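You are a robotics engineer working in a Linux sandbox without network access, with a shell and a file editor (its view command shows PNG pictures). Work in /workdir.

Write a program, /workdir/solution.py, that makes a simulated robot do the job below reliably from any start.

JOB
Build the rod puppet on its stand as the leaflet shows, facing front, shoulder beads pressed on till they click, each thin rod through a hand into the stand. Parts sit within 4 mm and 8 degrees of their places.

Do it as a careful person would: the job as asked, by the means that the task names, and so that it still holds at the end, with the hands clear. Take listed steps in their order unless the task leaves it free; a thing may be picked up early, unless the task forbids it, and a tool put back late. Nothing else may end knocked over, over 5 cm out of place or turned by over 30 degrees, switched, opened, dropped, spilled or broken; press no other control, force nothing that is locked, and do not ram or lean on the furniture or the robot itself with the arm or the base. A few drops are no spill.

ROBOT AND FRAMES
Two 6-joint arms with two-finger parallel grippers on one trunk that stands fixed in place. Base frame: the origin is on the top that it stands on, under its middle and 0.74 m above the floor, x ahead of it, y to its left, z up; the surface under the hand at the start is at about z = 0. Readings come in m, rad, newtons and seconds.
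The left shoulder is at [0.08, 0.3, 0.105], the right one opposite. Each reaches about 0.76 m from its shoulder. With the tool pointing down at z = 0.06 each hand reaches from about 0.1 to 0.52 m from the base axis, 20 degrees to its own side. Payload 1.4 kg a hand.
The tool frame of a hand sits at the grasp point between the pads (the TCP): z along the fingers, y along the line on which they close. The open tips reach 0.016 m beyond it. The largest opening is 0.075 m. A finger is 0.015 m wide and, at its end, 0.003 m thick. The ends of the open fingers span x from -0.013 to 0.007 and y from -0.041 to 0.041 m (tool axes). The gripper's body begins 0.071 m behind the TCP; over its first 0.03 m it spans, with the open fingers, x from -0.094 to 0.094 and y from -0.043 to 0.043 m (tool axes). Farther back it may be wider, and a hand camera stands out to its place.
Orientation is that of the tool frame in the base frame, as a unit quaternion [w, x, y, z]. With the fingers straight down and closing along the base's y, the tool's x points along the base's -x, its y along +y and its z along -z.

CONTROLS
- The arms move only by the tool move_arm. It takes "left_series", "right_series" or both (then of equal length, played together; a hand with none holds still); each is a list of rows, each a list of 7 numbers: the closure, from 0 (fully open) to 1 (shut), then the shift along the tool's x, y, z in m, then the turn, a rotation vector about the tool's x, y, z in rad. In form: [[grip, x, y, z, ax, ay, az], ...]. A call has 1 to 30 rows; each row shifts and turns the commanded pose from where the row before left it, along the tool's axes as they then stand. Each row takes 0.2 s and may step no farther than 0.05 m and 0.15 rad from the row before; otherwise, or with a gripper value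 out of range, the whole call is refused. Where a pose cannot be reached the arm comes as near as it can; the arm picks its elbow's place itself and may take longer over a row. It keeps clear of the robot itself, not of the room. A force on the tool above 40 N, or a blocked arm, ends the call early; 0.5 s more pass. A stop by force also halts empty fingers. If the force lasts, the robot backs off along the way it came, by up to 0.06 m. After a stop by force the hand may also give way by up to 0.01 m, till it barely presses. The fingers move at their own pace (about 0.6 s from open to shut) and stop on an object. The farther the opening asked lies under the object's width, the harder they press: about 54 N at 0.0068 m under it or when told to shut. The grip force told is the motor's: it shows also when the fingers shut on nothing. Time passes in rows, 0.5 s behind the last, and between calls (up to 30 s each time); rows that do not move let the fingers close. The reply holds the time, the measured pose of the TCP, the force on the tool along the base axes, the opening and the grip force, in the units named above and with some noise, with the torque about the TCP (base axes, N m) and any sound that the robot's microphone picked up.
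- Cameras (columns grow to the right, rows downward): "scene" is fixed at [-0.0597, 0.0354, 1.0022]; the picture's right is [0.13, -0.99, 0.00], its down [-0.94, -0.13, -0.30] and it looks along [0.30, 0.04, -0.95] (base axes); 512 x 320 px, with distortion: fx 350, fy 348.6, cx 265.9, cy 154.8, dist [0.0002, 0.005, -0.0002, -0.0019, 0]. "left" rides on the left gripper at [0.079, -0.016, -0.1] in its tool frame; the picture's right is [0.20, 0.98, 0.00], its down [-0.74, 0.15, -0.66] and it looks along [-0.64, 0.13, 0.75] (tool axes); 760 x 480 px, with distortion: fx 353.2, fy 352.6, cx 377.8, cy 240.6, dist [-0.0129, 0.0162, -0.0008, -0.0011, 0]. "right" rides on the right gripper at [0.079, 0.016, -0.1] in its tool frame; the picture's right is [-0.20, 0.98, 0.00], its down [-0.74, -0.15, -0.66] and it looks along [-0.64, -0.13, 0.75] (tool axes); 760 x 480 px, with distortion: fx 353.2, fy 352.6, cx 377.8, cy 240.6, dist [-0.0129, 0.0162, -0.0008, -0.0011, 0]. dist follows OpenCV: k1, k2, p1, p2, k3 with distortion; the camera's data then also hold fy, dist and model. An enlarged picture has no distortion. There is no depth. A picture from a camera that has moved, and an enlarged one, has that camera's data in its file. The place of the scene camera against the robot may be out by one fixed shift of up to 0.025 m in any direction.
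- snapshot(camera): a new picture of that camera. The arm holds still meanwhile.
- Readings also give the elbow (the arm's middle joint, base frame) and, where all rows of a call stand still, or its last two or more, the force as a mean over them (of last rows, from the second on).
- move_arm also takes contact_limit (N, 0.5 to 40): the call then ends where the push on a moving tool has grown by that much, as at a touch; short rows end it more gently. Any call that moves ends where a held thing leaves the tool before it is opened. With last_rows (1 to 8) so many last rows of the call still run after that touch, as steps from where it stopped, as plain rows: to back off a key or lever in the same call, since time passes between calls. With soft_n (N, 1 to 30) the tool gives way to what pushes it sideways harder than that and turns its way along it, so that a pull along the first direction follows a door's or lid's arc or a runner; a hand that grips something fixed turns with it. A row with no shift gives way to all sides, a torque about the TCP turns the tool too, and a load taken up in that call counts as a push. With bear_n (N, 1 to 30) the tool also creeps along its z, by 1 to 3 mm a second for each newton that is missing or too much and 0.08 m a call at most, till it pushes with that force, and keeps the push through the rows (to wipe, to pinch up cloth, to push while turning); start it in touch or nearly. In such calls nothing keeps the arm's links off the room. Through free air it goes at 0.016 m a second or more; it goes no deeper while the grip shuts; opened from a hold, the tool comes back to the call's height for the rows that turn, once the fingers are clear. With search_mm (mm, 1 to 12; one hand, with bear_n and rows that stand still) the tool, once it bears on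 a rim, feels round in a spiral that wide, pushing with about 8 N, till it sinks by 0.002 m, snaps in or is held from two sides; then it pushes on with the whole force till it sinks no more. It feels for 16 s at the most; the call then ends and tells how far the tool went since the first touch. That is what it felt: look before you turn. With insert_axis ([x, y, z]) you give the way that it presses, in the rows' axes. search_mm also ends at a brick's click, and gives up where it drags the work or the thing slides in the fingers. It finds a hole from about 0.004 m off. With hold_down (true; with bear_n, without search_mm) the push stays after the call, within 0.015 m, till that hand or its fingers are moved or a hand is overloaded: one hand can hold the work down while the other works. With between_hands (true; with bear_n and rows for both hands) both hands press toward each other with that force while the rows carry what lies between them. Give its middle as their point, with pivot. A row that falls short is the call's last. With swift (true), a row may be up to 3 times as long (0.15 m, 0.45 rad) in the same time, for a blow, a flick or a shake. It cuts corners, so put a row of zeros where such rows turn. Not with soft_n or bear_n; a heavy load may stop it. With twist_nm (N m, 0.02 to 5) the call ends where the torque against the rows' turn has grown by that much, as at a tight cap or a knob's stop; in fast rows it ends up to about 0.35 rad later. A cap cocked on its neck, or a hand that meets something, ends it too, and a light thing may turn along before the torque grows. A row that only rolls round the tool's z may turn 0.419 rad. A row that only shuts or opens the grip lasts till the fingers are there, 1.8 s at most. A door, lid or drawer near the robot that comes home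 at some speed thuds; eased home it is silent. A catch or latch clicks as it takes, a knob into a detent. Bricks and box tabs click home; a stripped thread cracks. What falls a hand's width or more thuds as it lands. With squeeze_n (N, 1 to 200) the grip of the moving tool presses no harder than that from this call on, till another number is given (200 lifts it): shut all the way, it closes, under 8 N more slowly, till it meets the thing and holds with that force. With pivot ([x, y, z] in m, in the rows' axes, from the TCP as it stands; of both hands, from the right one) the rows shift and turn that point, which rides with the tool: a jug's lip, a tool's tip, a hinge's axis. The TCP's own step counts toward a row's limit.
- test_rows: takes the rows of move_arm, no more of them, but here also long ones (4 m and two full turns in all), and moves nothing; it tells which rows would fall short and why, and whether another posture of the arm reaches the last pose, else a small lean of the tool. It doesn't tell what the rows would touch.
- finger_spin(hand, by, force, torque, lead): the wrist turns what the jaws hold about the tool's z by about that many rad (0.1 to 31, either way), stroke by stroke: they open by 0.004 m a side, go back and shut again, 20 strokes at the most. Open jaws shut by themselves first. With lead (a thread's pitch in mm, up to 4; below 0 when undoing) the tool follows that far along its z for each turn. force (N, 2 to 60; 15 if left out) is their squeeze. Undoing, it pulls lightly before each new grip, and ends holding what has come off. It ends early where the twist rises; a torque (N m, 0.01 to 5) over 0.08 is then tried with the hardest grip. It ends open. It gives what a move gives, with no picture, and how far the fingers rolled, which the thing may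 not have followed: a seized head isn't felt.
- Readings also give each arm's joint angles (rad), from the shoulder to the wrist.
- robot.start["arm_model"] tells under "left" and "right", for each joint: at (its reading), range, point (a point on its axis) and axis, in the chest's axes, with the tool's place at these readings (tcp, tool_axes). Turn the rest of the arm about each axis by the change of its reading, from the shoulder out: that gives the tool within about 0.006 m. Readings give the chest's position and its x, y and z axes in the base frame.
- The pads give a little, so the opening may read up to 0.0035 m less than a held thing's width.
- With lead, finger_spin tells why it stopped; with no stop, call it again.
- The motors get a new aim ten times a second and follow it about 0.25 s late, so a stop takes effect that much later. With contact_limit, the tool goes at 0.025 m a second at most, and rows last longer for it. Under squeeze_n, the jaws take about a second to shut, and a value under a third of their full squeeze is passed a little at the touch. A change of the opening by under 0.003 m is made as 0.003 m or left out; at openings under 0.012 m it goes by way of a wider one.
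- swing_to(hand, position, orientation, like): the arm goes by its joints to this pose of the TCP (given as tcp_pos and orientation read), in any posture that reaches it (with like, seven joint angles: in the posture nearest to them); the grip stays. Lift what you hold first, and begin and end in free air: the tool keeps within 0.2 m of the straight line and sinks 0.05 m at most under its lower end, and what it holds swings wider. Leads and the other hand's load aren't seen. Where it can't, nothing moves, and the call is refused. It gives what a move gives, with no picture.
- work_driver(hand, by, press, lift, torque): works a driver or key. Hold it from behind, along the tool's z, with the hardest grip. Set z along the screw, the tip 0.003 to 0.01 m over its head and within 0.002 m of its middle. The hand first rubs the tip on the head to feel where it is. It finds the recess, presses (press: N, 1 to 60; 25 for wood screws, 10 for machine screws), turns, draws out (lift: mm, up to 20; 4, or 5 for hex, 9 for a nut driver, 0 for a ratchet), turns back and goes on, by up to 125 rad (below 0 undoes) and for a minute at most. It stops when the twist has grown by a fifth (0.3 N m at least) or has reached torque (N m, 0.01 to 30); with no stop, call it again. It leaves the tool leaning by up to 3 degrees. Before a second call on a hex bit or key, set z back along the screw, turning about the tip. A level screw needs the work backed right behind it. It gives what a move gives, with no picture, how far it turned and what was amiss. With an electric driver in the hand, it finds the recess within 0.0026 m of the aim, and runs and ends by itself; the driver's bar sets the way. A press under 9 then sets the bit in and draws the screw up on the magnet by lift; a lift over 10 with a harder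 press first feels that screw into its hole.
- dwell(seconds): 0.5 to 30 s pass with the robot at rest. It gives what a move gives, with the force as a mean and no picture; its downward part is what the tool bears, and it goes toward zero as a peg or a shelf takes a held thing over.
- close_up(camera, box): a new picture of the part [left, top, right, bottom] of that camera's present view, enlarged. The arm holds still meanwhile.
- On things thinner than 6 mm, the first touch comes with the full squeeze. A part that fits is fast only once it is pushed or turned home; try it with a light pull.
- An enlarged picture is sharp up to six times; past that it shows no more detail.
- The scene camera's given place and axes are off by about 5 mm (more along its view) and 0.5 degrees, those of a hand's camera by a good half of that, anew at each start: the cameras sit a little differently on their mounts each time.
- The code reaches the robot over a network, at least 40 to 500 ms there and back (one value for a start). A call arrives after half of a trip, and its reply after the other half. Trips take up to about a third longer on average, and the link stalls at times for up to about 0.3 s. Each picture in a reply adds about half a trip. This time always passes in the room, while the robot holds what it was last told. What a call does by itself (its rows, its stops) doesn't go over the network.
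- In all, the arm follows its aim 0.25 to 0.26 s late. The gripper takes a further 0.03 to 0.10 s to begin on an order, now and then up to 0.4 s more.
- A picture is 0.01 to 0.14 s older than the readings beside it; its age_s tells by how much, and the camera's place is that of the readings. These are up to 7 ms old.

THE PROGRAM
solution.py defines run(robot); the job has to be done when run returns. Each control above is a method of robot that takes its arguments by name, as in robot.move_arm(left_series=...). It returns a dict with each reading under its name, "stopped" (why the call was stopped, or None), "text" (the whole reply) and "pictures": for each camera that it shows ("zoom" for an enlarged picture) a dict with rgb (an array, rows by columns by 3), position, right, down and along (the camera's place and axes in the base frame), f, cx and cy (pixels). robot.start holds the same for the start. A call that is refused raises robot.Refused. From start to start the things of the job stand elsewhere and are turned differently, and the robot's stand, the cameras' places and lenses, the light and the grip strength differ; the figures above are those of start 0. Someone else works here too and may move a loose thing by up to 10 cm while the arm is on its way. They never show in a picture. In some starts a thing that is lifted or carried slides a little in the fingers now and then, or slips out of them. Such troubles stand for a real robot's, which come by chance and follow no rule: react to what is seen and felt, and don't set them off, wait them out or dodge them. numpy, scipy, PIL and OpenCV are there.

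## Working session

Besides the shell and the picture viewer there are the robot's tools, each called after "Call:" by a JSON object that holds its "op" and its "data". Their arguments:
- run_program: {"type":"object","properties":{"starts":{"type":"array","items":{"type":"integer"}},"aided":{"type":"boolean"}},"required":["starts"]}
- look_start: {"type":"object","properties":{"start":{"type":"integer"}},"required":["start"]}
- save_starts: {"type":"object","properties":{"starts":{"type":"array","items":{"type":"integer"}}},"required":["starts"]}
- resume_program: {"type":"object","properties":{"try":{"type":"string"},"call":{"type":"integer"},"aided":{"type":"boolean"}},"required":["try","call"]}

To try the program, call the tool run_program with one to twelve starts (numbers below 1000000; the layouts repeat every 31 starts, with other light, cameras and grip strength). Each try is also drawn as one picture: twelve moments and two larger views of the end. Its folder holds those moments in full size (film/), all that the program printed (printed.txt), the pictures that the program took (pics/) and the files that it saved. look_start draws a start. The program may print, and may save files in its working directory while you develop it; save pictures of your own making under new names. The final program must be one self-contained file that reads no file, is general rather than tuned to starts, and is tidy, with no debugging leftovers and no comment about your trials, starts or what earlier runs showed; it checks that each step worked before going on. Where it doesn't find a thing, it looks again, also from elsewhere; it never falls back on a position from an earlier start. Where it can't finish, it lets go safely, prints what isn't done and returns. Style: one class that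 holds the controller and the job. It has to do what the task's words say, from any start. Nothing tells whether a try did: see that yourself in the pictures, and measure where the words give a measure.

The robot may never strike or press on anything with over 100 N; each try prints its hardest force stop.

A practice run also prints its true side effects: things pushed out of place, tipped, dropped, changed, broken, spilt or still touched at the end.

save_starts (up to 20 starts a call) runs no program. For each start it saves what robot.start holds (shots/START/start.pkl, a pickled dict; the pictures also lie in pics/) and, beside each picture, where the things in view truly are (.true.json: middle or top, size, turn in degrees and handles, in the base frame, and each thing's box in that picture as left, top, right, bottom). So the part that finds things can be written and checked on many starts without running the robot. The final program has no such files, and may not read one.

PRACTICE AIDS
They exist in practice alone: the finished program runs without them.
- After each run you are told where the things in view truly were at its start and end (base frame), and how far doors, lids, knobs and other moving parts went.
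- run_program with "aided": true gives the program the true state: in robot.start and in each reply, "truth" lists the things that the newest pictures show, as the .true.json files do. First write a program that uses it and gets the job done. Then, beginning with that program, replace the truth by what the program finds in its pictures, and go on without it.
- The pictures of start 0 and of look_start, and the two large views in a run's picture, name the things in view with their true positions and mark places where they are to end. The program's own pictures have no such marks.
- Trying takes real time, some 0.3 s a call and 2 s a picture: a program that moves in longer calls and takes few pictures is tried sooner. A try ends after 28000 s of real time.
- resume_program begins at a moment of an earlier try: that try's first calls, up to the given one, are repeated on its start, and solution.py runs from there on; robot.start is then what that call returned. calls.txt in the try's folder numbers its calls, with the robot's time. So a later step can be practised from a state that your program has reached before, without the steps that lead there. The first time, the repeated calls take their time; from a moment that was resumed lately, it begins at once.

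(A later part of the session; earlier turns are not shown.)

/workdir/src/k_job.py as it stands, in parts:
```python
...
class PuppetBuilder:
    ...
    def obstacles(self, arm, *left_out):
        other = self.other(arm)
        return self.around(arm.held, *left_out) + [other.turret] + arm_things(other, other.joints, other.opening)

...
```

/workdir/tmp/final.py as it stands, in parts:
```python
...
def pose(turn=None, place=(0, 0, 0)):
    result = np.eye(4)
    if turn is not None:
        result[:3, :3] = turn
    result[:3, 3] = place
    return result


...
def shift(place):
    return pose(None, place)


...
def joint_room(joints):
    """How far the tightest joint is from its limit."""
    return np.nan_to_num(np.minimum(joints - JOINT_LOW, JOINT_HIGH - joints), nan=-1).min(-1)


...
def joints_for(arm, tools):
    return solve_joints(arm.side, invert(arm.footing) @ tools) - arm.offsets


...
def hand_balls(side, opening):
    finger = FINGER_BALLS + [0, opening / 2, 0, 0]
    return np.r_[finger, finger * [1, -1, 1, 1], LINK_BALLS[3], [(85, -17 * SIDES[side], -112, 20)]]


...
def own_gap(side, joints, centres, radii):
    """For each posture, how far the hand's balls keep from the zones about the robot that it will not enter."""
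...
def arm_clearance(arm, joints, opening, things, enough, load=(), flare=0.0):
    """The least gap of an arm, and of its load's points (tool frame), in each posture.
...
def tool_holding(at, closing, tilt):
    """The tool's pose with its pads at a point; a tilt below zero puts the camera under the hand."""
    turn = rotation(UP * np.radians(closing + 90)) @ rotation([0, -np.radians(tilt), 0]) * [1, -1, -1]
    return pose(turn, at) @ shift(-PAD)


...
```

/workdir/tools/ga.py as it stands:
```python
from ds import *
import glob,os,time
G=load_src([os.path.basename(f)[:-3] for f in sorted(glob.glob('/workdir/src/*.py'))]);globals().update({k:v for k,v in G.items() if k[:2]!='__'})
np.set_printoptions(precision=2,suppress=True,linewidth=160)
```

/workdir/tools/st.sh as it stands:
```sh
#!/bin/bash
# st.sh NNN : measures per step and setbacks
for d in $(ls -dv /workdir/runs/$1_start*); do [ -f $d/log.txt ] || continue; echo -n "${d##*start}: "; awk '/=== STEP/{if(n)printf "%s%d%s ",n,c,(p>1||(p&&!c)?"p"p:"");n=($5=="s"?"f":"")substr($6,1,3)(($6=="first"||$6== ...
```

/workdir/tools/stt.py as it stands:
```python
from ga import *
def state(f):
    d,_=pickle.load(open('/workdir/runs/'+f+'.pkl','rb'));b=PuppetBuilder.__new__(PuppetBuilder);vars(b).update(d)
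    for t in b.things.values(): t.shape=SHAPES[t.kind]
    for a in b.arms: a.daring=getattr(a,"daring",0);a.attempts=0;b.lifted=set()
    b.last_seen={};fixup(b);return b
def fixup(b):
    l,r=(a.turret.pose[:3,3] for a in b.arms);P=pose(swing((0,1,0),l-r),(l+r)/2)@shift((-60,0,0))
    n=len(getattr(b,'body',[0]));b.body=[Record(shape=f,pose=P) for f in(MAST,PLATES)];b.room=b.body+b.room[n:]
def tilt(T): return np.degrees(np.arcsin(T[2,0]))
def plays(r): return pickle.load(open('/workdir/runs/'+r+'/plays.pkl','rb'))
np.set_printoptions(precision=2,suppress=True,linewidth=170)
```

Call:
{"op": "run_program", "data": {"starts": [0,1,2,3,4,5,16,17,19,22,23,24], "aided": true}}

```text
start 0: the program ran to its end; ended at 448 s after 254 calls; force stops 0; side effects: none; picture: runs/025_start0/film.png
truly, at the start (base frame, m): thick main rod middle [0.392, -0.166, 0.101], turned -99.0 degrees; batik puppet skirt middle [0.185, 0.06, 0.039], turned -83.0 degrees; red sash ring middle [0.247, 0.126, 0.007], turned 142.0 degrees; green puppet torso middle [0.341, 0.271, 0.027], turned -53.0 degrees; blue collar middle [0.241, 0.307, 0.006], turned -45.0 degrees; white-faced puppet head middle [0.334, 0.16, 0.036], turned 126.0 degrees; gold puppet crown middle [0.393, 0.372, 0.021], turned 37.0 degrees; red-cuffed puppet arm middle [0.117, -0.109, 0.054], turned -64.0 degrees; thin hand rod middle [0.379, -0.243, 0.07], turned -99.0 degrees; blue-cuffed puppet arm middle [0.157, -0.192, 0.054], turned -64.0 degrees; thin hand rod middle [0.368, -0.312, 0.07], turned -99.0 degrees; red shoulder bead middle [0.26, -0.335, 0.008], turned -99.0 degrees; red shoulder bead middle [0.298, -0.358, 0.008], turned 131.0 degrees; rod holder middle [0.375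, -0.239, 0.013], turned -99.0 degrees; red paint tin middle [0.604, -0.388, 0.025], turned -99.0 degrees; white paint tin middle [0.568, -0.449, 0.025], turned -59.0 degrees
truly, at the end (base frame, m): thick main rod middle [0.345, 0.018, 0.101], turned -69.0 degrees; batik puppet skirt middle [0.189, -0.103, 0.022], turned 29.0 degrees; red sash ring middle [0.247, 0.126, 0.007], turned 142.0 degrees; green puppet torso middle [0.341, 0.271, 0.027], turned -53.0 degrees; blue collar middle [0.241, 0.307, 0.006], turned -45.0 degrees; white-faced puppet head middle [0.334, 0.16, 0.036], turned 126.0 degrees; gold puppet crown middle [0.393, 0.372, 0.021], turned 37.0 degrees; red-cuffed puppet arm middle [0.117, -0.109, 0.054], turned -64.0 degrees; thin hand rod middle [0.38, -0.243, 0.07], turned -99.0 degrees; blue-cuffed puppet arm middle [0.157, -0.192, 0.054], turned -64.0 degrees; thin hand rod middle [0.368, -0.312, 0.07], turned -99.0 degrees; red shoulder bead middle [0.26, -0.335, 0.008], turned -99.0 degrees; red shoulder bead middle [0.298, -0.358, 0.008], turned 131.0 degrees; rod holder middle [0.375, -0.239, 0.013], turned -99.0 degrees; arm holder middle [0.145, -0.146, 0.042], turned -64.0 degrees
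['main rod'] Setback('no arm can take the skirt')

start 1: the program ran to its end; ended at 1362 s after 675 calls; force stops 0; side effects: none; picture: runs/025_start1/film.png
truly, at the start (base frame, m): thick main rod middle [0.383, -0.416, 0.101], turned -91.0 degrees; batik puppet skirt middle [0.485, -0.005, 0.039], turned 92.0 degrees; red sash ring middle [0.212, -0.173, 0.007], turned -98.0 degrees; green puppet torso middle [0.335, 0.24, 0.027], turned 10.0 degrees; blue collar middle [0.332, -0.042, 0.006], turned -80.0 degrees; white-faced puppet head middle [0.51, 0.157, 0.036], turned -52.0 degrees; gold puppet crown middle [0.419, -0.053, 0.021], turned -26.0 degrees; red-cuffed puppet arm middle [0.203, -0.394, 0.054], turned -137.0 degrees; thin hand rod middle [0.391, -0.489, 0.07], turned -90.0 degrees; blue-cuffed puppet arm middle [0.136, -0.457, 0.054], turned -137.0 degrees; thin hand rod middle [0.391, -0.559, 0.07], turned -90.0 degrees; red shoulder bead middle [0.226, -0.464, 0.008], turned -73.0 degrees; red shoulder bead middle [0.173, -0.576, 0.008], turned -114.0 degrees; arm holder middle [0.176, -0.432, 0.042], turned -137.0 degrees; rod holder middle [0.386, -0.487, 0.013], turned -90.0 degrees; folded yellow t-shirt middle [0.374, 0.649, 0.031], turned -98.0 degrees
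truly, at the end (base frame, m): batik puppet skirt middle [0.346, -0.194, 0.065], turned 33.0 degrees; red sash ring middle [0.346, -0.193, 0.111], turned -77.0 degrees; green puppet torso middle [0.346, -0.193, 0.145], turned -98.0 degrees; blue collar middle [0.301, -0.137, 0.032], turned 24.0 degrees; white-faced puppet head middle [0.51, 0.157, 0.036], turned -52.0 degrees; gold puppet crown middle [0.419, -0.053, 0.021], turned -26.0 degrees; red-cuffed puppet arm middle [0.328, -0.157, 0.133], turned -93.0 degrees; thin hand rod middle [0.392, -0.489, 0.07], turned -90.0 degrees; blue-cuffed puppet arm middle [0.32, -0.228, 0.133], turned -92.0 degrees; thin hand rod middle [0.392, -0.559, 0.07], turned -90.0 degrees; arm holder middle [0.177, -0.434, 0.042], turned -137.0 degrees; rod holder middle [0.386, -0.487, 0.013], turned -90.0 degrees; folded yellow t-shirt middle [0.374, 0.649, 0.031], turned -98.0 degrees; folded yellow t-shirt middle [0.382, 0.649, 0.01], turned -101.0 degrees
['second bead'] Setback('no arm can take the collar')

start 2: the program ran to its end; ended at 2099 s after 1121 calls; force stops 0; side effects: none; picture: runs/025_start2/film.png
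truly, at the start (base frame, m): thick main rod middle [0.349, -0.426, 0.101], turned -93.0 degrees; batik puppet skirt middle [0.462, -0.041, 0.039], turned 58.0 degrees; red sash ring middle [0.108, -0.129, 0.007], turned 180.0 degrees; green puppet torso middle [0.379, 0.084, 0.027], turned 42.0 degrees; white-faced puppet head middle [0.246, 0.227, 0.036], turned -52.0 degrees; gold puppet crown middle [0.339, 0.177, 0.021], turned -7.0 degrees; red-cuffed puppet arm middle [0.15, -0.35, 0.054], turned -105.0 degrees; thin hand rod middle [0.345, -0.504, 0.07], turned -93.0 degrees; blue-cuffed puppet arm middle [0.126, -0.438, 0.054], turned -106.0 degrees; red shoulder bead middle [0.121, -0.592, 0.008], turned -29.0 degrees; red shoulder bead middle [0.237, -0.584, 0.008], turned -133.0 degrees; arm holder middle [0.147, -0.397, 0.042], turned -106.0 degrees; rod holder middle [0.34, -0.501, 0.013], turned -93.0 degrees; folded yellow t-shirt middle [0.374, 0.649, 0.031], turned -98.0 degrees; folded yellow t-shirt middle [0.382, 0.649, 0.01], turned -101.0 degrees
truly, at the end (base frame, m): batik puppet skirt middle [0.346, -0.194, 0.065], turned 85.0 degrees; red sash ring middle [0.346, -0.194, 0.111], turned 131.0 degrees; green puppet torso middle [0.346, -0.193, 0.144], turned -99.0 degrees; blue collar middle [0.346, -0.193, 0.174], turned 171.0 degrees; white-faced puppet head middle [0.349, -0.194, 0.216], turned -99.0 degrees; gold puppet crown middle [0.347, -0.194, 0.261], turned -45.0 degrees; red-cuffed puppet arm middle [0.33, -0.154, 0.133], turned -101.0 degrees; thin hand rod middle [0.308, -0.147, 0.07], turned -61.0 degrees; blue-cuffed puppet arm middle [0.319, -0.226, 0.133], turned -97.0 degrees; thin hand rod middle [0.296, -0.226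, 0.07], turned -38.0 degrees; red shoulder bead middle [0.342, -0.222, 0.171], turned 86.0 degrees; red shoulder bead middle [0.35, -0.165, 0.171], turned -29.0 degrees; arm holder middle [0.149, -0.4, 0.042], turned -106.0 degrees; rod holder middle [0.34, -0.501, 0.013], turned -93.0 degrees; folded yellow t-shirt middle [0.374, 0.649, 0.031], turned -98.0 degrees; folded yellow t-shirt middle [0.382, 0.649, 0.01], turned -101.0 degrees
done

start 3: the program ran to its end; ended at 765 s after 394 calls; force stops 0; side effects: none; picture: runs/025_start3/film.png
truly, at the start (base frame, m): thick main rod middle [0.427, -0.06, 0.101], turned -99.0 degrees; batik puppet skirt middle [0.442, 0.297, 0.039], turned 144.0 degrees; red sash ring middle [0.259, 0.256, 0.007], turned 62.0 degrees; green puppet torso middle [0.466, 0.526, 0.027], turned -64.0 degrees; blue collar middle [0.236, 0.172, 0.006], turned 169.0 degrees; white-faced puppet head middle [0.35, 0.237, 0.036], turned 156.0 degrees; gold puppet crown middle [0.277, 0.494, 0.021], turned -99.0 degrees; red-cuffed puppet arm middle [0.248, -0.023, 0.054], turned -89.0 degrees; thin hand rod middle [0.415, -0.137, 0.07], turned -99.0 degrees; blue-cuffed puppet arm middle [0.249, -0.115, 0.054], turned -90.0 degrees; thin hand rod middle [0.404, -0.206, 0.07], turned -99.0 degrees; rod holder middle [0.41, -0.133, 0.013], turned -99.0 degrees; white paint tin middle [0.604, -0.343, 0.025], turned -59.0 degrees; red paint tin middle [0.639, -0.282, 0.025], turned -99.0 degrees; arm holder middle [0.258, -0.069, 0.042], turned -90.0 degrees; puppet leaflet middle [0.656, 0.08, 0.133], turned -99.0 degrees
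truly, at the end (base frame, m): thick main rod middle [0.381, 0.125, 0.101], turned -90.0 degrees; batik puppet skirt middle [0.381, 0.125, 0.065], turned 146.0 degrees; red sash ring middle [0.381, 0.126, 0.111], turned -17.0 degrees; green puppet torso middle [0.381, 0.125, 0.145], turned -100.0 degrees; blue collar middle [0.236, 0.172, 0.006], turned 169.0 degrees; white-faced puppet head middle [0.35, 0.237, 0.036], turned 156.0 degrees; gold puppet crown middle [0.277, 0.494, 0.021], turned -99.0 degrees; red-cuffed puppet arm middle [0.366, 0.164, 0.133], turned -100.0 degrees; thin hand rod middle [0.415, -0.137, 0.07], turned -99.0 degrees; blue-cuffed puppet arm middle [0.113, 0.027, 0.011], turned 29.0 degrees; thin hand rod middle [0.404, -0.206, 0.07], turned -99.0 degrees; arm holder middle [0.256, -0.068, 0.042], turned -89.0 degrees; rod holder middle [0.41, -0.133, 0.013], turned -99.0 degrees
['red arm'] Setback('no arm can take the blue arm')

start 4: the program ran to its end; ended at 1367 s after 804 calls; force stops 0; side effects: none; picture: runs/025_start4/film.png
truly, at the start (base frame, m): thick main rod middle [0.381, -0.271, 0.101], turned -90.0 degrees; red sash ring middle [0.122, 0.047, 0.007], turned 10.0 degrees; green puppet torso middle [0.257, 0.388, 0.027], turned -61.0 degrees; blue collar middle [0.172, -0.04, 0.006], turned -71.0 degrees; white-faced puppet head middle [0.226, 0.03, 0.036], turned -48.0 degrees; gold puppet crown middle [0.493, 0.196, 0.021], turned -71.0 degrees; red-cuffed puppet arm middle [0.222, -0.274, 0.054], turned -86.0 degrees; thin hand rod middle [0.382, -0.349, 0.07], turned -90.0 degrees; blue-cuffed puppet arm middle [0.229, -0.366, 0.054], turned -86.0 degrees; thin hand rod middle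 [0.383, -0.419, 0.07], turned -90.0 degrees; rod holder middle [0.377, -0.346, 0.013], turned -90.0 degrees; arm holder middle [0.235, -0.32, 0.042], turned -86.0 degrees; red paint tin middle [0.604, -0.459, 0.025], turned -99.0 degrees; puppet leaflet middle [0.621, -0.097, 0.133], turned -99.0 degrees; white paint tin middle [0.568, -0.52, 0.025], turned -59.0 degrees
truly, at the end (base frame, m): batik puppet skirt middle [0.346, -0.052, 0.065], turned 86.0 degrees; red sash ring middle [0.346, -0.052, 0.111], turned -60.0 degrees; green puppet torso middle [0.345, -0.052, 0.144], turned -100.0 degrees; blue collar middle [0.345, -0.052, 0.174], turned -61.0 degrees; white-faced puppet head middle [0.347, -0.052, 0.216], turned -101.0 degrees; gold puppet crown middle [0.345, -0.051, 0.261], turned -102.0 degrees; red-cuffed puppet arm middle [0.33, -0.013, 0.133], turned -101.0 degrees; blue-cuffed puppet arm middle [0.317, -0.084, 0.133], turned -99.0 degrees; arm holder middle [0.236, -0.32, 0.042], turned -85.0 degrees; rod holder middle [0.377, -0.346, 0.013], turned -90.0 degrees
done

start 5: the program ran to its end; ended at 2268 s after 923 calls; force stops 0; side effects: none; picture: runs/025_start5/film.png
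truly, at the start (base frame, m): thick main rod middle [0.499, -0.148, 0.101], turned -65.0 degrees; batik puppet skirt middle [0.22, 0.08, 0.039], turned -76.0 degrees; red sash ring middle [0.211, -0.088, 0.007], turned -105.0 degrees; green puppet torso middle [0.311, 0.204, 0.027], turned 80.0 degrees; blue collar middle [0.253, -0.202, 0.006], turned -145.0 degrees; white-faced puppet head middle [0.177, 0.179, 0.036], turned -15.0 degrees; gold puppet crown middle [0.038, 0.138, 0.021], turned 169.0 degrees; red-cuffed puppet arm middle [0.412, -0.267, 0.054], turned -83.0 degrees; thin hand rod middle [0.533, -0.218, 0.07], turned -65.0 degrees; blue-cuffed puppet arm middle [0.423, -0.358, 0.054], turned -84.0 degrees; thin hand rod middle [0.563, -0.282, 0.07], turned -65.0 degrees; red shoulder bead middle [0.477, -0.469, 0.008], turned -62.0 degrees; arm holder middle [0.426, -0.311, 0.042], turned -83.0 degrees; rod holder middle [0.527, -0.218, 0.013], turned -65.0 degrees; puppet leaflet middle [0.558, 0.12, 0.133], turned -54.0 degrees; white paint tin middle [0.82, -0.216, 0.025], turned -14.0 degrees
truly, at the end (base frame, m): thick main rod middle [0.331, -0.042, 0.101], turned -31.0 degrees; batik puppet skirt middle [0.331, -0.042, 0.065], turned -20.0 degrees; red sash ring middle [0.331, -0.042, 0.111], turned -50.0 degrees; green puppet torso middle [0.331, -0.042, 0.145], turned -54.0 degrees; blue collar middle [0.253, -0.202, 0.006], turned -145.0 degrees; white-faced puppet head middle [0.177, 0.179, 0.036], turned -15.0 degrees; gold puppet crown middle [0.038, 0.138, 0.021], turned 169.0 degrees; red-cuffed puppet arm middle [0.292, -0.026, 0.133], turned -55.0 degrees; thin hand rod middle [0.533, -0.218, 0.07], turned -65.0 degrees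; blue-cuffed puppet arm middle [0.334, -0.083, 0.133], turned -54.0 degrees; thin hand rod middle [0.563, -0.282, 0.07], turned -65.0 degrees; red shoulder bead middle [0.512, -0.416, 0.008], turned -86.0 degrees; red shoulder bead middle [0.322, -0.024, 0.172], turned -55.0 degrees; arm holder middle [0.426, -0.312, 0.042], turned -83.0 degrees
['blue arm'] Setback('no arm can take the first bead')

start 16: the program ran to its end; ended at 1534 s after 810 calls; force stops 0; side effects: none; picture: runs/025_start16/film.png
truly, at the start (base frame, m): thick main rod middle [0.508, -0.173, 0.101], turned -48.0 degrees; batik puppet skirt middle [0.298, 0.222, 0.039], turned 41.0 degrees; red sash ring middle [0.291, 0.141, 0.007], turned 158.0 degrees; green puppet torso middle [0.137, 0.226, 0.027], turned -80.0 degrees; blue collar middle [-0.092, 0.057, 0.006], turned -77.0 degrees; white-faced puppet head middle [0.194, 0.131, 0.036], turned 25.0 degrees; gold puppet crown middle [0.227, 0.375, 0.021], turned 149.0 degrees; red-cuffed puppet arm middle [0.416, -0.2, 0.054], turned -87.0 degrees; thin hand rod middle [0.56, -0.23, 0.07], turned -48.0 degrees; blue-cuffed puppet arm middle [0.42, -0.292, 0.054], turned -88.0 degrees; thin hand rod middle [0.607, -0.281, 0.07], turned -48.0 degrees; red shoulder bead middle [0.389, -0.358, 0.008], turned -23.0 degrees; red shoulder bead middle [0.54, -0.37, 0.008], turned 73.0 degrees; arm holder middle [0.427, -0.246, 0.042], turned -87.0 degrees; rod holder middle [0.554, -0.231, 0.013], turned -48.0 degrees; puppet leaflet middle [0.558, 0.12, 0.133], turned -54.0 degrees
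truly, at the end (base frame, m): batik puppet skirt middle [0.331, -0.042, 0.065], turned 47.0 degrees; red sash ring middle [0.331, -0.042, 0.111], turned -168.0 degrees; green puppet torso middle [0.331, -0.042, 0.144], turned -54.0 degrees; blue collar middle [0.33, -0.042, 0.174], turned -62.0 degrees; white-faced puppet head middle [0.332, -0.04, 0.216], turned -55.0 degrees; gold puppet crown middle [0.33, -0.041, 0.261], turned 4.0 degrees; red-cuffed puppet arm middle [0.292, -0.025, 0.133], turned -57.0 degrees; thin hand rod middle [0.271, -0.036, 0.07], turned -34.0 degrees; blue-cuffed puppet arm middle [0.334, -0.084, 0.133], turned -53.0 degrees; thin hand rod middle [0.318, -0.101, 0.07], turned 6.0 degrees; red shoulder bead middle [0.347, -0.066, 0.171], turned 68.0 degrees; red shoulder bead middle [0.314, -0.019, 0.171], turned 56.0 degrees; arm holder middle [0.428, -0.246, 0.042], turned -87.0 degrees
done

start 17: the program ran to its end; ended at 1356 s after 834 calls; force stops 0; side effects: none; picture: runs/025_start17/film.png
truly, at the start (base frame, m): thick main rod middle [0.425, -0.138, 0.101], turned -110.0 degrees; batik puppet skirt middle [0.246, 0.054, 0.039], turned 170.0 degrees; red sash ring middle [0.24, 0.239, 0.007], turned 115.0 degrees; green puppet torso middle [0.321, 0.503, 0.027], turned 95.0 degrees; blue collar middle [0.203, 0.154, 0.006], turned 63.0 degrees; white-faced puppet head middle [0.387, 0.409, 0.036], turned 16.0 degrees; gold puppet crown middle [0.527, 0.411, 0.021], turned 29.0 degrees; red-cuffed puppet arm middle [0.279, -0.141, 0.054], turned -124.0 degrees; thin hand rod middle [0.399, -0.211, 0.07], turned -110.0 degrees; blue-cuffed puppet arm middle [0.227, -0.217, 0.054],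 turned -124.0 degrees; thin hand rod middle [0.375, -0.277, 0.07], turned -110.0 degrees; rod holder middle [0.395, -0.207, 0.013], turned -110.0 degrees; arm holder middle [0.261, -0.184, 0.042], turned -124.0 degrees; white paint tin middle [0.604, -0.414, 0.025], turned -59.0 degrees; red paint tin middle [0.639, -0.353, 0.025], turned -99.0 degrees; puppet leaflet middle [0.656, 0.009, 0.133], turned -99.0 degrees
truly, at the end (base frame, m): batik puppet skirt middle [0.381, 0.053, 0.065], turned -133.0 degrees; red sash ring middle [0.381, 0.053, 0.111], turned 153.0 degrees; green puppet torso middle [0.38, 0.053, 0.144], turned -98.0 degrees; blue collar middle [0.381, 0.054, 0.174], turned -6.0 degrees; white-faced puppet head middle [0.383, 0.053, 0.216], turned -99.0 degrees; gold puppet crown middle [0.38, 0.053, 0.261], turned -22.0 degrees; red-cuffed puppet arm middle [0.364, 0.093, 0.133], turned -103.0 degrees; thin hand rod middle [0.343, 0.101, 0.07], turned -89.0 degrees; blue-cuffed puppet arm middle [0.354, 0.021, 0.133], turned -99.0 degrees; thin hand rod middle [0.331, 0.021, 0.07], turned -71.0 degrees; arm holder middle [0.263, -0.185, 0.042], turned -125.0 degrees; rod holder middle [0.395, -0.207, 0.013], turned -110.0 degrees
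done

start 19: the program ran to its end; ended at 1605 s after 787 calls; force stops 0; side effects: none; picture: runs/025_start19/film.png
truly, at the start (base frame, m): thick main rod middle [0.382, -0.396, 0.101], turned -113.0 degrees; batik puppet skirt middle [0.366, -0.007, 0.039], turned 8.0 degrees; red sash ring middle [0.445, 0.234, 0.007], turned 25.0 degrees; green puppet torso middle [0.474, 0.101, 0.027], turned -47.0 degrees; blue collar middle [0.158, -0.15, 0.006], turned -21.0 degrees; white-faced puppet head middle [0.235, 0.157, 0.036], turned -34.0 degrees; gold puppet crown middle [0.352, 0.121, 0.021], turned 14.0 degrees; red-cuffed puppet arm middle [0.173, -0.342, 0.054], turned -115.0 degrees; thin hand rod middle [0.352, -0.468, 0.07], turned -113.0 degrees; blue-cuffed puppet arm middle [0.134, -0.426, 0.054], turned -115.0 degrees; thin hand rod middle [0.324, -0.532, 0.07], turned -113.0 degrees; red shoulder bead middle [0.198, -0.536, 0.008], turned 88.0 degrees; red shoulder bead middle [0.169, -0.581, 0.008], turned -120.0 degrees; arm holder middle [0.162, -0.388, 0.042], turned -115.0 degrees; rod holder middle [0.348, -0.463, 0.013], turned -113.0 degrees; folded yellow t-shirt middle [0.374, 0.649, 0.031], turned -98.0 degrees
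truly, at the end (base frame, m): batik puppet skirt middle [0.347, -0.193, 0.065], turned 28.0 degrees; red sash ring middle [0.347, -0.193, 0.111], turned 6.0 degrees; green puppet torso middle [0.347, -0.193, 0.144], turned -101.0 degrees; blue collar middle [0.348, -0.193, 0.174], turned -112.0 degrees; white-faced puppet head middle [0.35, -0.194, 0.216], turned -99.0 degrees; gold puppet crown middle [0.347, -0.194, 0.261], turned -25.0 degrees; red-cuffed puppet arm middle [0.332, -0.155, 0.133], turned -99.0 degrees; thin hand rod middle [0.309, -0.147, 0.07], turned -80.0 degrees; blue-cuffed puppet arm middle [0.319, -0.226, 0.133], turned -95.0 degrees; thin hand rod middle [0.296, -0.226, 0.07], turned -39.0 degrees; red shoulder bead middle [0.353, -0.165, 0.171], turned -10.0 degrees; arm holder middle [0.161, -0.387, 0.042], turned -115.0 degrees; rod holder middle [0.348, -0.463, 0.013], turned -113.0 degrees; folded yellow t-shirt middle [0.374, 0.649, 0.031], turned -98.0 degrees; folded yellow t-shirt middle [0.382, 0.649, 0.01], turned -101.0 degrees
done

start 22: the program ran to its end; ended at 692 s after 384 calls; force stops 0; side effects: none; picture: runs/025_start22/film.png
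truly, at the start (base frame, m): thick main rod middle [0.367, -0.29, 0.101], turned -114.0 degrees; batik puppet skirt middle [0.394, 0.102, 0.039], turned 91.0 degrees; red sash ring middle [0.299, 0.084, 0.007], turned -29.0 degrees; green puppet torso middle [0.48, 0.179, 0.027], turned -35.0 degrees; white-faced puppet head middle [0.37, 0.233, 0.036], turned -123.0 degrees; gold puppet crown middle [0.316, 0.395, 0.021], turned -1.0 degrees; red-cuffed puppet arm middle [0.282, -0.229, 0.054], turned -117.0 degrees; thin hand rod middle [0.336, -0.361, 0.07], turned -114.0 degrees; blue-cuffed puppet arm middle [0.24, -0.311, 0.054], turned -118.0 degrees; rod holder middle [0.332, -0.357, 0.013], turned -114.0 degrees; arm holder middle [0.269, -0.274, 0.042], turned -117.0 degrees; puppet leaflet middle [0.621, -0.097, 0.133], turned -99.0 degrees; white paint tin middle [0.568, -0.52, 0.025], turned -59.0 degrees
truly, at the end (base frame, m): thick main rod middle [0.346, -0.053, 0.101], turned -80.0 degrees; batik puppet skirt middle [0.346, -0.052, 0.065], turned 111.0 degrees; red sash ring middle [0.346, -0.053, 0.111], turned -38.0 degrees; green puppet torso middle [0.347, -0.053, 0.145], turned -101.0 degrees; white-faced puppet head middle [0.37, 0.233, 0.036], turned -123.0 degrees; gold puppet crown middle [0.316, 0.395, 0.021], turned -1.0 degrees; red-cuffed puppet arm middle [0.332, -0.015, 0.133], turned -101.0 degrees; blue-cuffed puppet arm middle [0.319, -0.085, 0.132], turned -97.0 degrees; thin hand rod middle [0.308, -0.425, 0.07], turned -114.0 degrees; red shoulder bead middle [0.122, -0.368, 0.008], turned 45.0 degrees; arm holder middle [0.269, -0.273, 0.042], turned -118.0 degrees; rod holder middle [0.332, -0.357, 0.013], turned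 -114.0 degrees
['blue arm'] Setback('the right arm was stopped')

start 23: the program ran to its end; ended at 1798 s after 1010 calls; force stops 0; side effects: none; picture: runs/025_start23/film.png
truly, at the start (base frame, m): thick main rod middle [0.45, -0.298, 0.101], turned -53.0 degrees; batik puppet skirt middle [0.175, -0.305, 0.039], turned 101.0 degrees; red sash ring middle [0.142, -0.114, 0.007], turned 79.0 degrees; green puppet torso middle [0.078, 0.11, 0.027], turned -22.0 degrees; blue collar middle [0.086, -0.001, 0.006], turned 132.0 degrees; white-faced puppet head middle [-0.114, 0.013, 0.036], turned 170.0 degrees; gold puppet crown middle [0.052, -0.125, 0.021], turned 85.0 degrees; red-cuffed puppet arm middle [0.24, -0.41, 0.054], turned -23.0 degrees; thin hand rod middle [0.497, -0.359, 0.07], turned -53.0 degrees; blue-cuffed puppet arm middle [0.325, -0.447, 0.054], turned -24.0 degrees; thin hand rod middle [0.539, -0.415, 0.07], turned -53.0 degrees; red shoulder bead middle [0.372, -0.603, 0.008], turned -78.0 degrees; arm holder middle [0.286, -0.42, 0.042], turned -23.0 degrees; puppet leaflet middle [0.508, -0.03, 0.133], turned -54.0 degrees; rod holder middle [0.491, -0.36, 0.013], turned -53.0 degrees
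truly, at the end (base frame, m): batik puppet skirt middle [0.282, -0.192, 0.065], turned 35.0 degrees; red sash ring middle [0.282, -0.192, 0.111], turned 3.0 degrees; green puppet torso middle [0.283, -0.192, 0.144], turned -54.0 degrees; blue collar middle [0.283, -0.192, 0.174], turned -52.0 degrees; white-faced puppet head middle [0.286, -0.19, 0.216], turned -52.0 degrees; gold puppet crown middle [0.283, -0.192, 0.261], turned 83.0 degrees; red-cuffed puppet arm middle [0.244, -0.175, 0.133], turned -57.0 degrees; thin hand rod middle [0.223, -0.186, 0.07], turned -35.0 degrees; blue-cuffed puppet arm middle [0.286, -0.234, 0.133], turned -55.0 degrees; thin hand rod middle [0.269, -0.249, 0.07], turned -56.0 degrees; red shoulder bead middle [0.3, -0.216, 0.171], turned -52.0 degrees; red shoulder bead middle [0.266, -0.169, 0.171], turned -99.0 degrees; arm holder middle [0.287, -0.42, 0.042], turned -23.0 degrees; rod holder middle [0.491, -0.36, 0.013], turned -53.0 degrees
done

start 24: the program ran to its end; ended at 1245 s after 838 calls; force stops 0; side effects: none; picture: runs/025_start24/film.png
truly, at the start (base frame, m): thick main rod middle [0.386, -0.099, 0.101], turned -112.0 degrees; batik puppet skirt middle [0.205, 0.483, 0.039], turned 119.0 degrees; red sash ring middle [0.281, 0.267, 0.007], turned -32.0 degrees; green puppet torso middle [0.599, 0.387, 0.027], turned 113.0 degrees; blue collar middle [0.171, 0.311, 0.006], turned 76.0 degrees; white-faced puppet head middle [0.491, 0.281, 0.036], turned 106.0 degrees; gold puppet crown middle [0.31, 0.479, 0.021], turned -171.0 degrees; red-cuffed puppet arm middle [0.178, -0.081, 0.054], turned -123.0 degrees; thin hand rod middle [0.358, -0.171, 0.07], turned -112.0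 degrees; blue-cuffed puppet arm middle [0.127, -0.158, 0.054], turned -124.0 degrees; thin hand rod middle [0.332, -0.236, 0.07], turned -112.0 degrees; red shoulder bead middle [0.401, -0.291, 0.008], turned -138.0 degrees; red shoulder bead middle [0.357, -0.339, 0.008], turned -129.0 degrees; rod holder middle [0.354, -0.167, 0.013], turned -112.0 degrees; white paint tin middle [0.568, -0.379, 0.025], turned -59.0 degrees; red paint tin middle [0.604, -0.318, 0.025], turned -99.0 degrees
truly, at the end (base frame, m): batik puppet skirt middle [0.345, 0.089, 0.065], turned 50.0 degrees; red sash ring middle [0.345, 0.089, 0.111], turned -4.0 degrees; green puppet torso middle [0.345, 0.089, 0.144], turned -101.0 degrees; blue collar middle [0.345, 0.089, 0.174], turned 86.0 degrees; white-faced puppet head middle [0.348, 0.088, 0.216], turned -100.0 degrees; gold puppet crown middle [0.345, 0.089, 0.261], turned 80.0 degrees; red-cuffed puppet arm middle [0.331, 0.129, 0.132], turned -104.0 degrees; thin hand rod middle [0.309, 0.137, 0.07], turned -89.0 degrees; blue-cuffed puppet arm middle [0.317, 0.057, 0.133], turned -99.0 degrees; thin hand rod middle [0.295, 0.057, 0.07], turned -80.0 degrees; red shoulder bead middle [0.34, 0.06, 0.171], turned -96.0 degrees; red shoulder bead middle [0.35, 0.117, 0.171], turned -86.0 degrees; arm holder middle [0.161, -0.125, 0.042], turned -124.0 degrees; rod holder middle [0.354, -0.167, 0.013], turned -112.0 degrees; white paint tin middle [0.568, -0.379, 0.025], turned -59.0 degrees
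done
```

```bash
cd /workdir; tools/st.sh 025 9 190 | grep -v "no arm can take" | cut -c1-220; grep -h END runs/025_start*/log.txt | cut -c1-400
```

```text
0: mai4 ski0 p1
 148 FORGET skirt
 187 SETBACK pick Setback the left arm was stopped
 208 SETBACK pick Setback the left hand does not get to the skirt
 224 SETBACK pick Missing the skirt is not where it was
 224 FORGET skirt
1: mai2 ski2 sas2p2 tor3 red5 blu2 1b3 2b2 ftor0p1 col0 p1
  67 FORGET torso
 225 FORGET sash
 616 TEXT heard: thud
 617 FORGET collar
 637 SETBACK check_seat Missing the collar does not sit in its place
 637 FORGET collar
2: mai2p2 ski2 sas2p2 tor1p2 red12p2 blu3p2 1b4 2b2 ftor0 col2 hea5 cro3 ftor0p1 1t4 2t4 1t0 2t0 hea0p1 cro0 1t0 2t0 hea0 cro0 p0
  84 FORGET main rod
 243 TEXT heard: thud
 244 FORGET sash
 265 SETBACK check_seat Missing the sash does not sit in its place
 265 FORGET sash
3: mai2 ski2 sas2 tor2 red2p2 blu0 p1
 291 FORGET red arm
 366 FORGET blue arm
4: mai2 ski4 sas2 tor2p2 red2 blu2 1b3 2b2 ftor0p1 col2 hea2 cro2 ftor0 1t4 2t4 1t0 2t0 hea0 cro0 p0
5: mai3 ski3 sas2 tor2 red2 blu3 1b0 p1
 418 FORGET bead
 436 SETBACK check_seat Missing the bead does not sit in its place
 436 FORGET bead
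 530 SETBACK check_seat Missing the bead does not sit in its place
 530 FORGET bead
 617 SETBACK check_seat Missing the bead does not sit in its place
 617 FORGET bead
 707 SETBACK check_seat Missing the bead does not sit in its place
 707 FORGET bead
16: mai2 ski3 sas2 tor2p2 red2 blu2 1b3 2b2 ftor0p1 col2 hea2 cro2 ftor0 1t4 2t4 1t0 2t0 hea0 cro0 p0
17: mai2 ski2 sas2 tor2p2 red2 blu2 1b2p2 2b2 ftor0p1 col2 hea2 cro2 ftor0 1t4 2t6 1t0 2t0 hea0 cro0 p0
 385 TEXT right hand out of reach, approached as far as the arm can: row 11 (row 11: the arm would meet the robot's body; short by 0.007 m and 0.035 rad)
 385 SETBACK pick Setback the right arm was stopped
19: mai2 ski2 sas2 tor2 red2 blu5p2 1b2 2b3 ftor0 col2 hea3 cro2 ftor0 1t4 2t4 1t0 2t0 hea0 cro0 p0
22: mai2 ski3 sas2 tor2 red2 blu2 1b0 p0
 336 TEXT right hand out of reach, approached as far as the arm can: row 12 (row 12: the arm would meet the robot's body; short by 0.006 m and 0.035 rad)
 336 SETBACK pick Setback the right arm was stopped
 342 TEXT right hand out of reach, approached as far as the arm can: row 12 (row 12: the arm would meet the robot's body; short by 0.007 m and 0.052 rad)
 342 SETBACK pick Setback the right arm was stopped
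 348 TEXT right hand out of reach, approached as far as the arm can: row 12 (row 12: the arm would meet the robot's body; short by 0.006 m and 0.035 rad)
 348 SETBACK pick Setback the right arm was stopped
23: mai2 ski2p2 sas2 tor2p2 red5p3 blu3 1b2 2b2 ftor0p1 col2 hea2p2 cro3 ftor0 1t4 2t7p2 1t0 2t0p1 hea0 cro0 1t0 2t0 hea0 cro0 p0
 129 SETBACK measure Setback the main rod is not seen
 133 SETBACK measure Setback the main rod is not seen
 137 SETBACK measure Setback the main rod is not seen
24: mai3 ski2 sas2 tor2p2 red2 blu7 1b2 2b2 ftor0p1 col2 hea2p2 cro2 ftor0 1t4 2t5 1t0 2t0 hea0 cro0 p0
 810 1534 END 0 -3 1 -1 rod-1(-1.0 0.9 z0 t0) rod+1(-0.8 -0.9 z0 t0)
 834 1356 END 1 -4 0 0 rod-1(-1.0 -0.5 z0 t1) rod+1(-1.6 -1.6 z0 t1)
 787 1604 END -2 0 4 0 rod-1(-1.3 1.5 z0 t1) rod+1(-0.8 -0.4 z0 t0)
1121 2099 END 0 -2 2 0 rod-1(-1.1 0.5 z0 t0) rod+1(-1.6 -1.6 z0 t1) !sash dz0 r0 t180
1010 1797 END 0 -3 -1 2 rod-1(-1.8 1.5 z0 t0) rod+1(-2.0 -2.5 z0 t2)
 838 1245 END -2 -5 0 -1 rod-1(-2.9 -0.8 z0 t1) rod+1(-1.6 -1.6 z0 t1)
 804 1366 END -1 -2 0 -2 rod+1(0.5 -2.2 z0 t1) rod-1(-0.1 0.7 z0 t0)
```

```bash
cd /workdir; sed -n '/STEP a first bead/,$p' runs/025_start22/log.txt | cut -c1-200 | head -70; sed -n '/STEP a first bead/,$p' runs/025_start17/log.txt | cut -c1-200 | head -24
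```

```text
 327  553 === STEP a first bead cpu 67
 330  559 SETBACK plan Setback no arm can take the first bead
 331  559 SETBACK plan Setback no arm can take the first bead
 332  559 SETBACK plan Setback no arm can take the first bead
 333  559 plan first bead right tilt 35 w14 cost 10.1 at(145 -380 -0)  
 336  581 TEXT right hand out of reach, approached as far as the arm can: row 12 (row 12: the arm would meet the robot's body; short by 0.006 m and 0.035 rad)
 336  581 SETBACK pick Setback the right arm was stopped
 339  585 plan first bead right tilt 35 w14 cost 15.5 at(145 -380 -0)  
 342  596 TEXT right hand out of reach, approached as far as the arm can: row 12 (row 12: the arm would meet the robot's body; short by 0.007 m and 0.052 rad)
 342  596 SETBACK pick Setback the right arm was stopped
 345  600 plan first bead right tilt 35 w14 cost 20.8 at(145 -380 -0)  
 348  609 TEXT right hand out of reach, approached as far as the arm can: row 12 (row 12: the arm would meet the robot's body; short by 0.006 m and 0.035 rad)
 348  609 SETBACK pick Setback the right arm was stopped
 351  614 plan first bead right tilt 29 w14 cost 25.8 at(145 -380 -0)  
 354  624 TEXT right hand out of reach, approached as far as the arm can: row 11 (row 11: the arm would meet the robot's body; short by 0.004 m and 0.017 rad)
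 354  624 SETBACK pick Setback the right arm was stopped
 357  628 plan first bead right tilt 35 w14 cost 30.0 at(145 -380 -0)  
 360  637 TEXT right hand out of reach, approached as far as the arm can: row 12 (row 12: the arm would meet the robot's body; short by 0.008 m and 0.052 rad)
 360  637 SETBACK pick Setback the right arm was stopped
 363  641 plan first bead right tilt 35 w14 cost 35.2 at(145 -380 -0)  
 366  651 TEXT right hand out of reach, approached as far as the arm can: row 12 (row 12: the arm would meet the robot's body; short by 0.006 m and 0.035 rad)
 366  651 SETBACK pick Setback the right arm was stopped
 369  656 plan first bead right tilt 35 w14 cost 40.6 at(145 -380 -0)  
 372  665 TEXT right hand out of reach, approached as far as the arm can: row 12 (row 12: the arm would meet the robot's body; short by 0.006 m and 0.035 rad)
 372  665 SETBACK pick Setback the right arm was stopped
 375  670 plan first bead right tilt 29 w14 cost 45.9 at(145 -380 -0)  
 378  679 TEXT right hand out of reach, approached as far as the arm can: row 11 (row 11: the arm would meet the robot's body; short by 0.007 m and 0.035 rad)
 378  679 SETBACK pick Setback the right arm was stopped
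 381  683 plan first bead right tilt 35 w14 cost 49.6 at(145 -380 -0)  
 384  692 TEXT right hand out of reach, approached as far as the arm can: row 12 (row 12: the arm would meet the robot's body; short by 0.006 m and 0.035 rad)
 384  692 SETBACK pick Setback the right arm was stopped
 384  692 ERROR [('<module>', 34), ('build', 2364), ('g', 32), ('persist', 2349), ('add_part', 2318), ('fetch', 2305), ('g', 32), ('pick', 1986), ('travel', 1453), ('sweep', 1414), ('play2', 88), ('pl
 376  619 === STEP a first bead cpu 74
 379  626 SETBACK plan Setback no arm can take the first bead
 380  626 SETBACK plan Setback no arm can take the first bead
 381  626 SETBACK plan Setback no arm can take the first bead
 382  626 plan first bead right tilt 24 w14 cost 12.2 at(126 -278 -0) spot(175 -17) 
 385  649 TEXT right hand out of reach, approached as far as the arm can: row 11 (row 11: the arm would meet the robot's body; short by 0.007 m and 0.035 rad)
 385  649 SETBACK pick Setback the right arm was stopped
 388  653 plan first bead right tilt 35 w14 cost 15.5 at(126 -278 -0) spot(137 34) 
 393  662   fit r bead s43/70 d(-0.0 -0.2 -0.0) r(-0.0 0.0 -0.0)
 393  662   fit r bead s43/70 d(-0.0 -0.2 -0.1) r(-0.0 0.0 -0.0)
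 397  666   fit r bead s50/73 d(-0.2 0.1 -0.0) r(0.0 -0.0 -0.0)
 397  666   fit r bead s52/73 d(-0.2 0.1 -0.0) r(0.0 -0.0 -0.0)
 399  669 picked op 12.6 off (0.8 0.0 0.1)
 407  683   fit r bead s52/52 d(0.0 -0.0 -0.2) r(1.3 1.1 0.0)
 407  683   fit r bead s52/52 d(-0.0 -0.1 -1.0) r(1.8 2.1 0.0)
 408  685   carry 0.0 (-0.3 -0.7 -0.3) F (1 -1 1) op 12.6
 409  687   carry 0.0 (0.9 0.7 1.8) F (-2 -2 4) op 12.6
 409  687 let go
 414  692   fit r bead s51/73 d(0.1 -0.5 -0.0) r(0.0 -0.0 0.0)
 414  692   fit r bead s51/73 d(0.1 -0.6 -0.0) r(0.0 -0.0 0.0)
 417  698 plan first bead left tilt -29 w14 cost 4.9 at(138 34 0)  
 422  706   fit l bead s85/94 d(-0.1 0.5 0.1) r(0.0 -0.0 0.0)
 426  710   fit l bead s87/92 d(-0.1 0.2 0.0) r(0.0 -0.0 -0.0)
 430  715 picked op 12.6 off (0.9 0.0 0.2)
```

View /workdir/runs/025_start22/film.png

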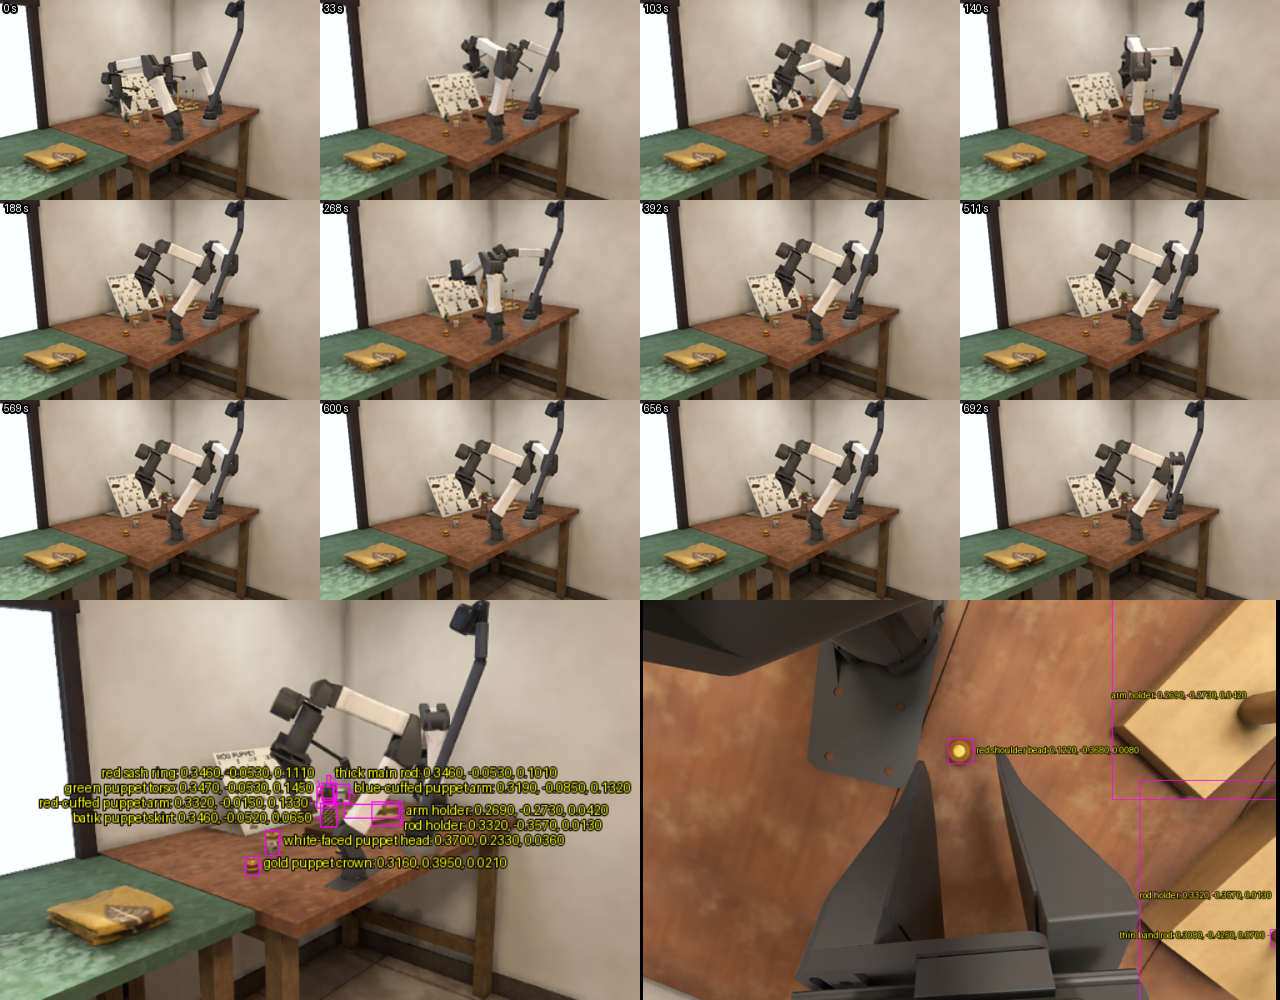

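```bash
cd /workdir/tools; export OPENBLAS_NUM_THREADS=1; cat > ../tmp/b.py <<'P'
import sys;sys.path.insert(0,'/workdir/tools')
from stt import *
for r in('025_start22','025_start17'):
    b=state(r+'/state_a_first_bead');a=b.arms[1];t=b.things['first bead'];print(r)
    for tl in (0,12,18,24,30,36,42,48):
        T=t.pose@SPINS@tool_holding(np.array([0,0,13.]),0,tl);rows=[]
        for h in (0,12,25,40):
            J=joints_for(a,shift(h*UP)@T);H=hand_balls('right',24);ok=joint_room(J)
            J=np.nan_to_num(J);g=own_gap('right',J,H[None,:,:3],H[:,3]);a.daring=100
            rows.append(np.c_[g,ok,arm_clearance(a,J,24,b.obstacles(a,t),20,(),0.04)])
        R=np.array(rows);m=np.where(R[:3,:,1].min(0)>0.02,R[:3,:,0].min(0),-99);k=m.argmax();print(tl,k,'own',R[:,k,0],'room',R[:,k,1],'clear',R[:,k,2])
P
python ../tmp/b.py; grep -n approach_height ../src/*.py
```

```text
025_start22
0 0 own [-12.81  -8.2   -4.83  -2.61] room [0.38 0.42 0.37 0.3 ] clear [-1.25  0.47  2.65  5.08]
12 0 own [-14.92 -10.96  -6.29  -4.24] room [0.46 0.4  0.34 0.27] clear [-1.22  0.76  2.66  5.56]
18 1 own [-11.71  -7.7   -5.17  -3.77] room [0.44 0.38 0.32 0.25] clear [0.01 1.96 2.45 7.13]
24 1 own [-11.24  -8.06  -5.16  -4.05] room [0.42 0.36 0.3  0.23] clear [0.46 2.16 2.85 7.54]
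30 2 own [-6.28 -4.55 -4.37 -4.15] room [0.38 0.32 0.26 0.2 ] clear [2.58 2.58 2.58 8.9 ]
36 3 own [-4.62 -4.46 -4.28 -4.07] room [0.34 0.28 0.23 0.16] clear [-9.28  0.29  2.5   9.22]
42 5 own [-2.81 -2.66 -2.49 -2.29] room [0.29 0.24 0.19 0.13] clear [-9.4  -5.15  3.76 10.34]
48 7 own [0.56 0.7  0.86 1.04] room [0.27 0.22 0.17 0.11] clear [-39.31 -43.18 -42.83 -41.37]
025_start17
0 6 own [-22.98 -21.05 -15.85 -14.39] room [0.35 0.39 0.33 0.26] clear [ 6.11 18.11 20.   20.  ]
12 5 own [-13.75 -12.71  -9.43 -10.05] room [0.4  0.37 0.31 0.24] clear [ 4.8 16.8 20.  20. ]
18 5 own [-9.3  -6.59 -4.2  -5.96] room [0.42 0.36 0.3  0.23] clear [ 4.24 16.24 20.   20.  ]
24 4 own [-6.05 -6.44 -5.07 -6.84] room [0.41 0.35 0.29 0.21] clear [ 3.76 15.76 20.   20.  ]
30 4 own [-4.76 -2.79 -0.19 -3.19] room [0.4  0.34 0.27 0.2 ] clear [ 3.36 15.36 20.   20.  ]
36 3 own [-2.94 -2.28 -2.55 -5.  ] room [0.4  0.33 0.27 0.19] clear [ 1.89 13.89 20.   20.  ]
42 7 own [0.35 0.08 0.42 1.53] room [0.3  0.25 0.19 0.13] clear [-9.36 -1.66  1.19 15.36]
48 10 own [6.93 7.69 6.8  6.48] room [0.23 0.19 0.13 0.07] clear [-29.75 -23.07 -22.47 -22.47]
../src/h_choosing.py:45:def approach_height(kind):
../src/k_job.py:556:        return best_strokes(arm, thing.kind, frames, grips, approach_height(thing.kind), self.obstacles(arm, thing))
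../src/k_job.py:629:                grips, rise = grips_of(thing.kind, lifting=False), approach_height(thing.kind) + (part.pose - seat)[2, 3]
../src/k_job.py:692:        self.travel(arm, joints_for(arm, shift(approach_height(thing.kind) * UP) @ thing.pose @ tool))
../src/k_job.py:694:        self.glide(arm, shift(0.7 * approach_height(thing.kind) * UP) @ thing.pose @ tool, 8)
../src/k_job.py:714:        for rise in (12, 24, approach_height(arm.held.kind)):
../src/k_job.py:767:        thing, height = arm.held, approach_height(arm.held.kind)
../src/k_job.py:987:        self.let_go(arm, approach_height(arm.held.kind) + height)
```

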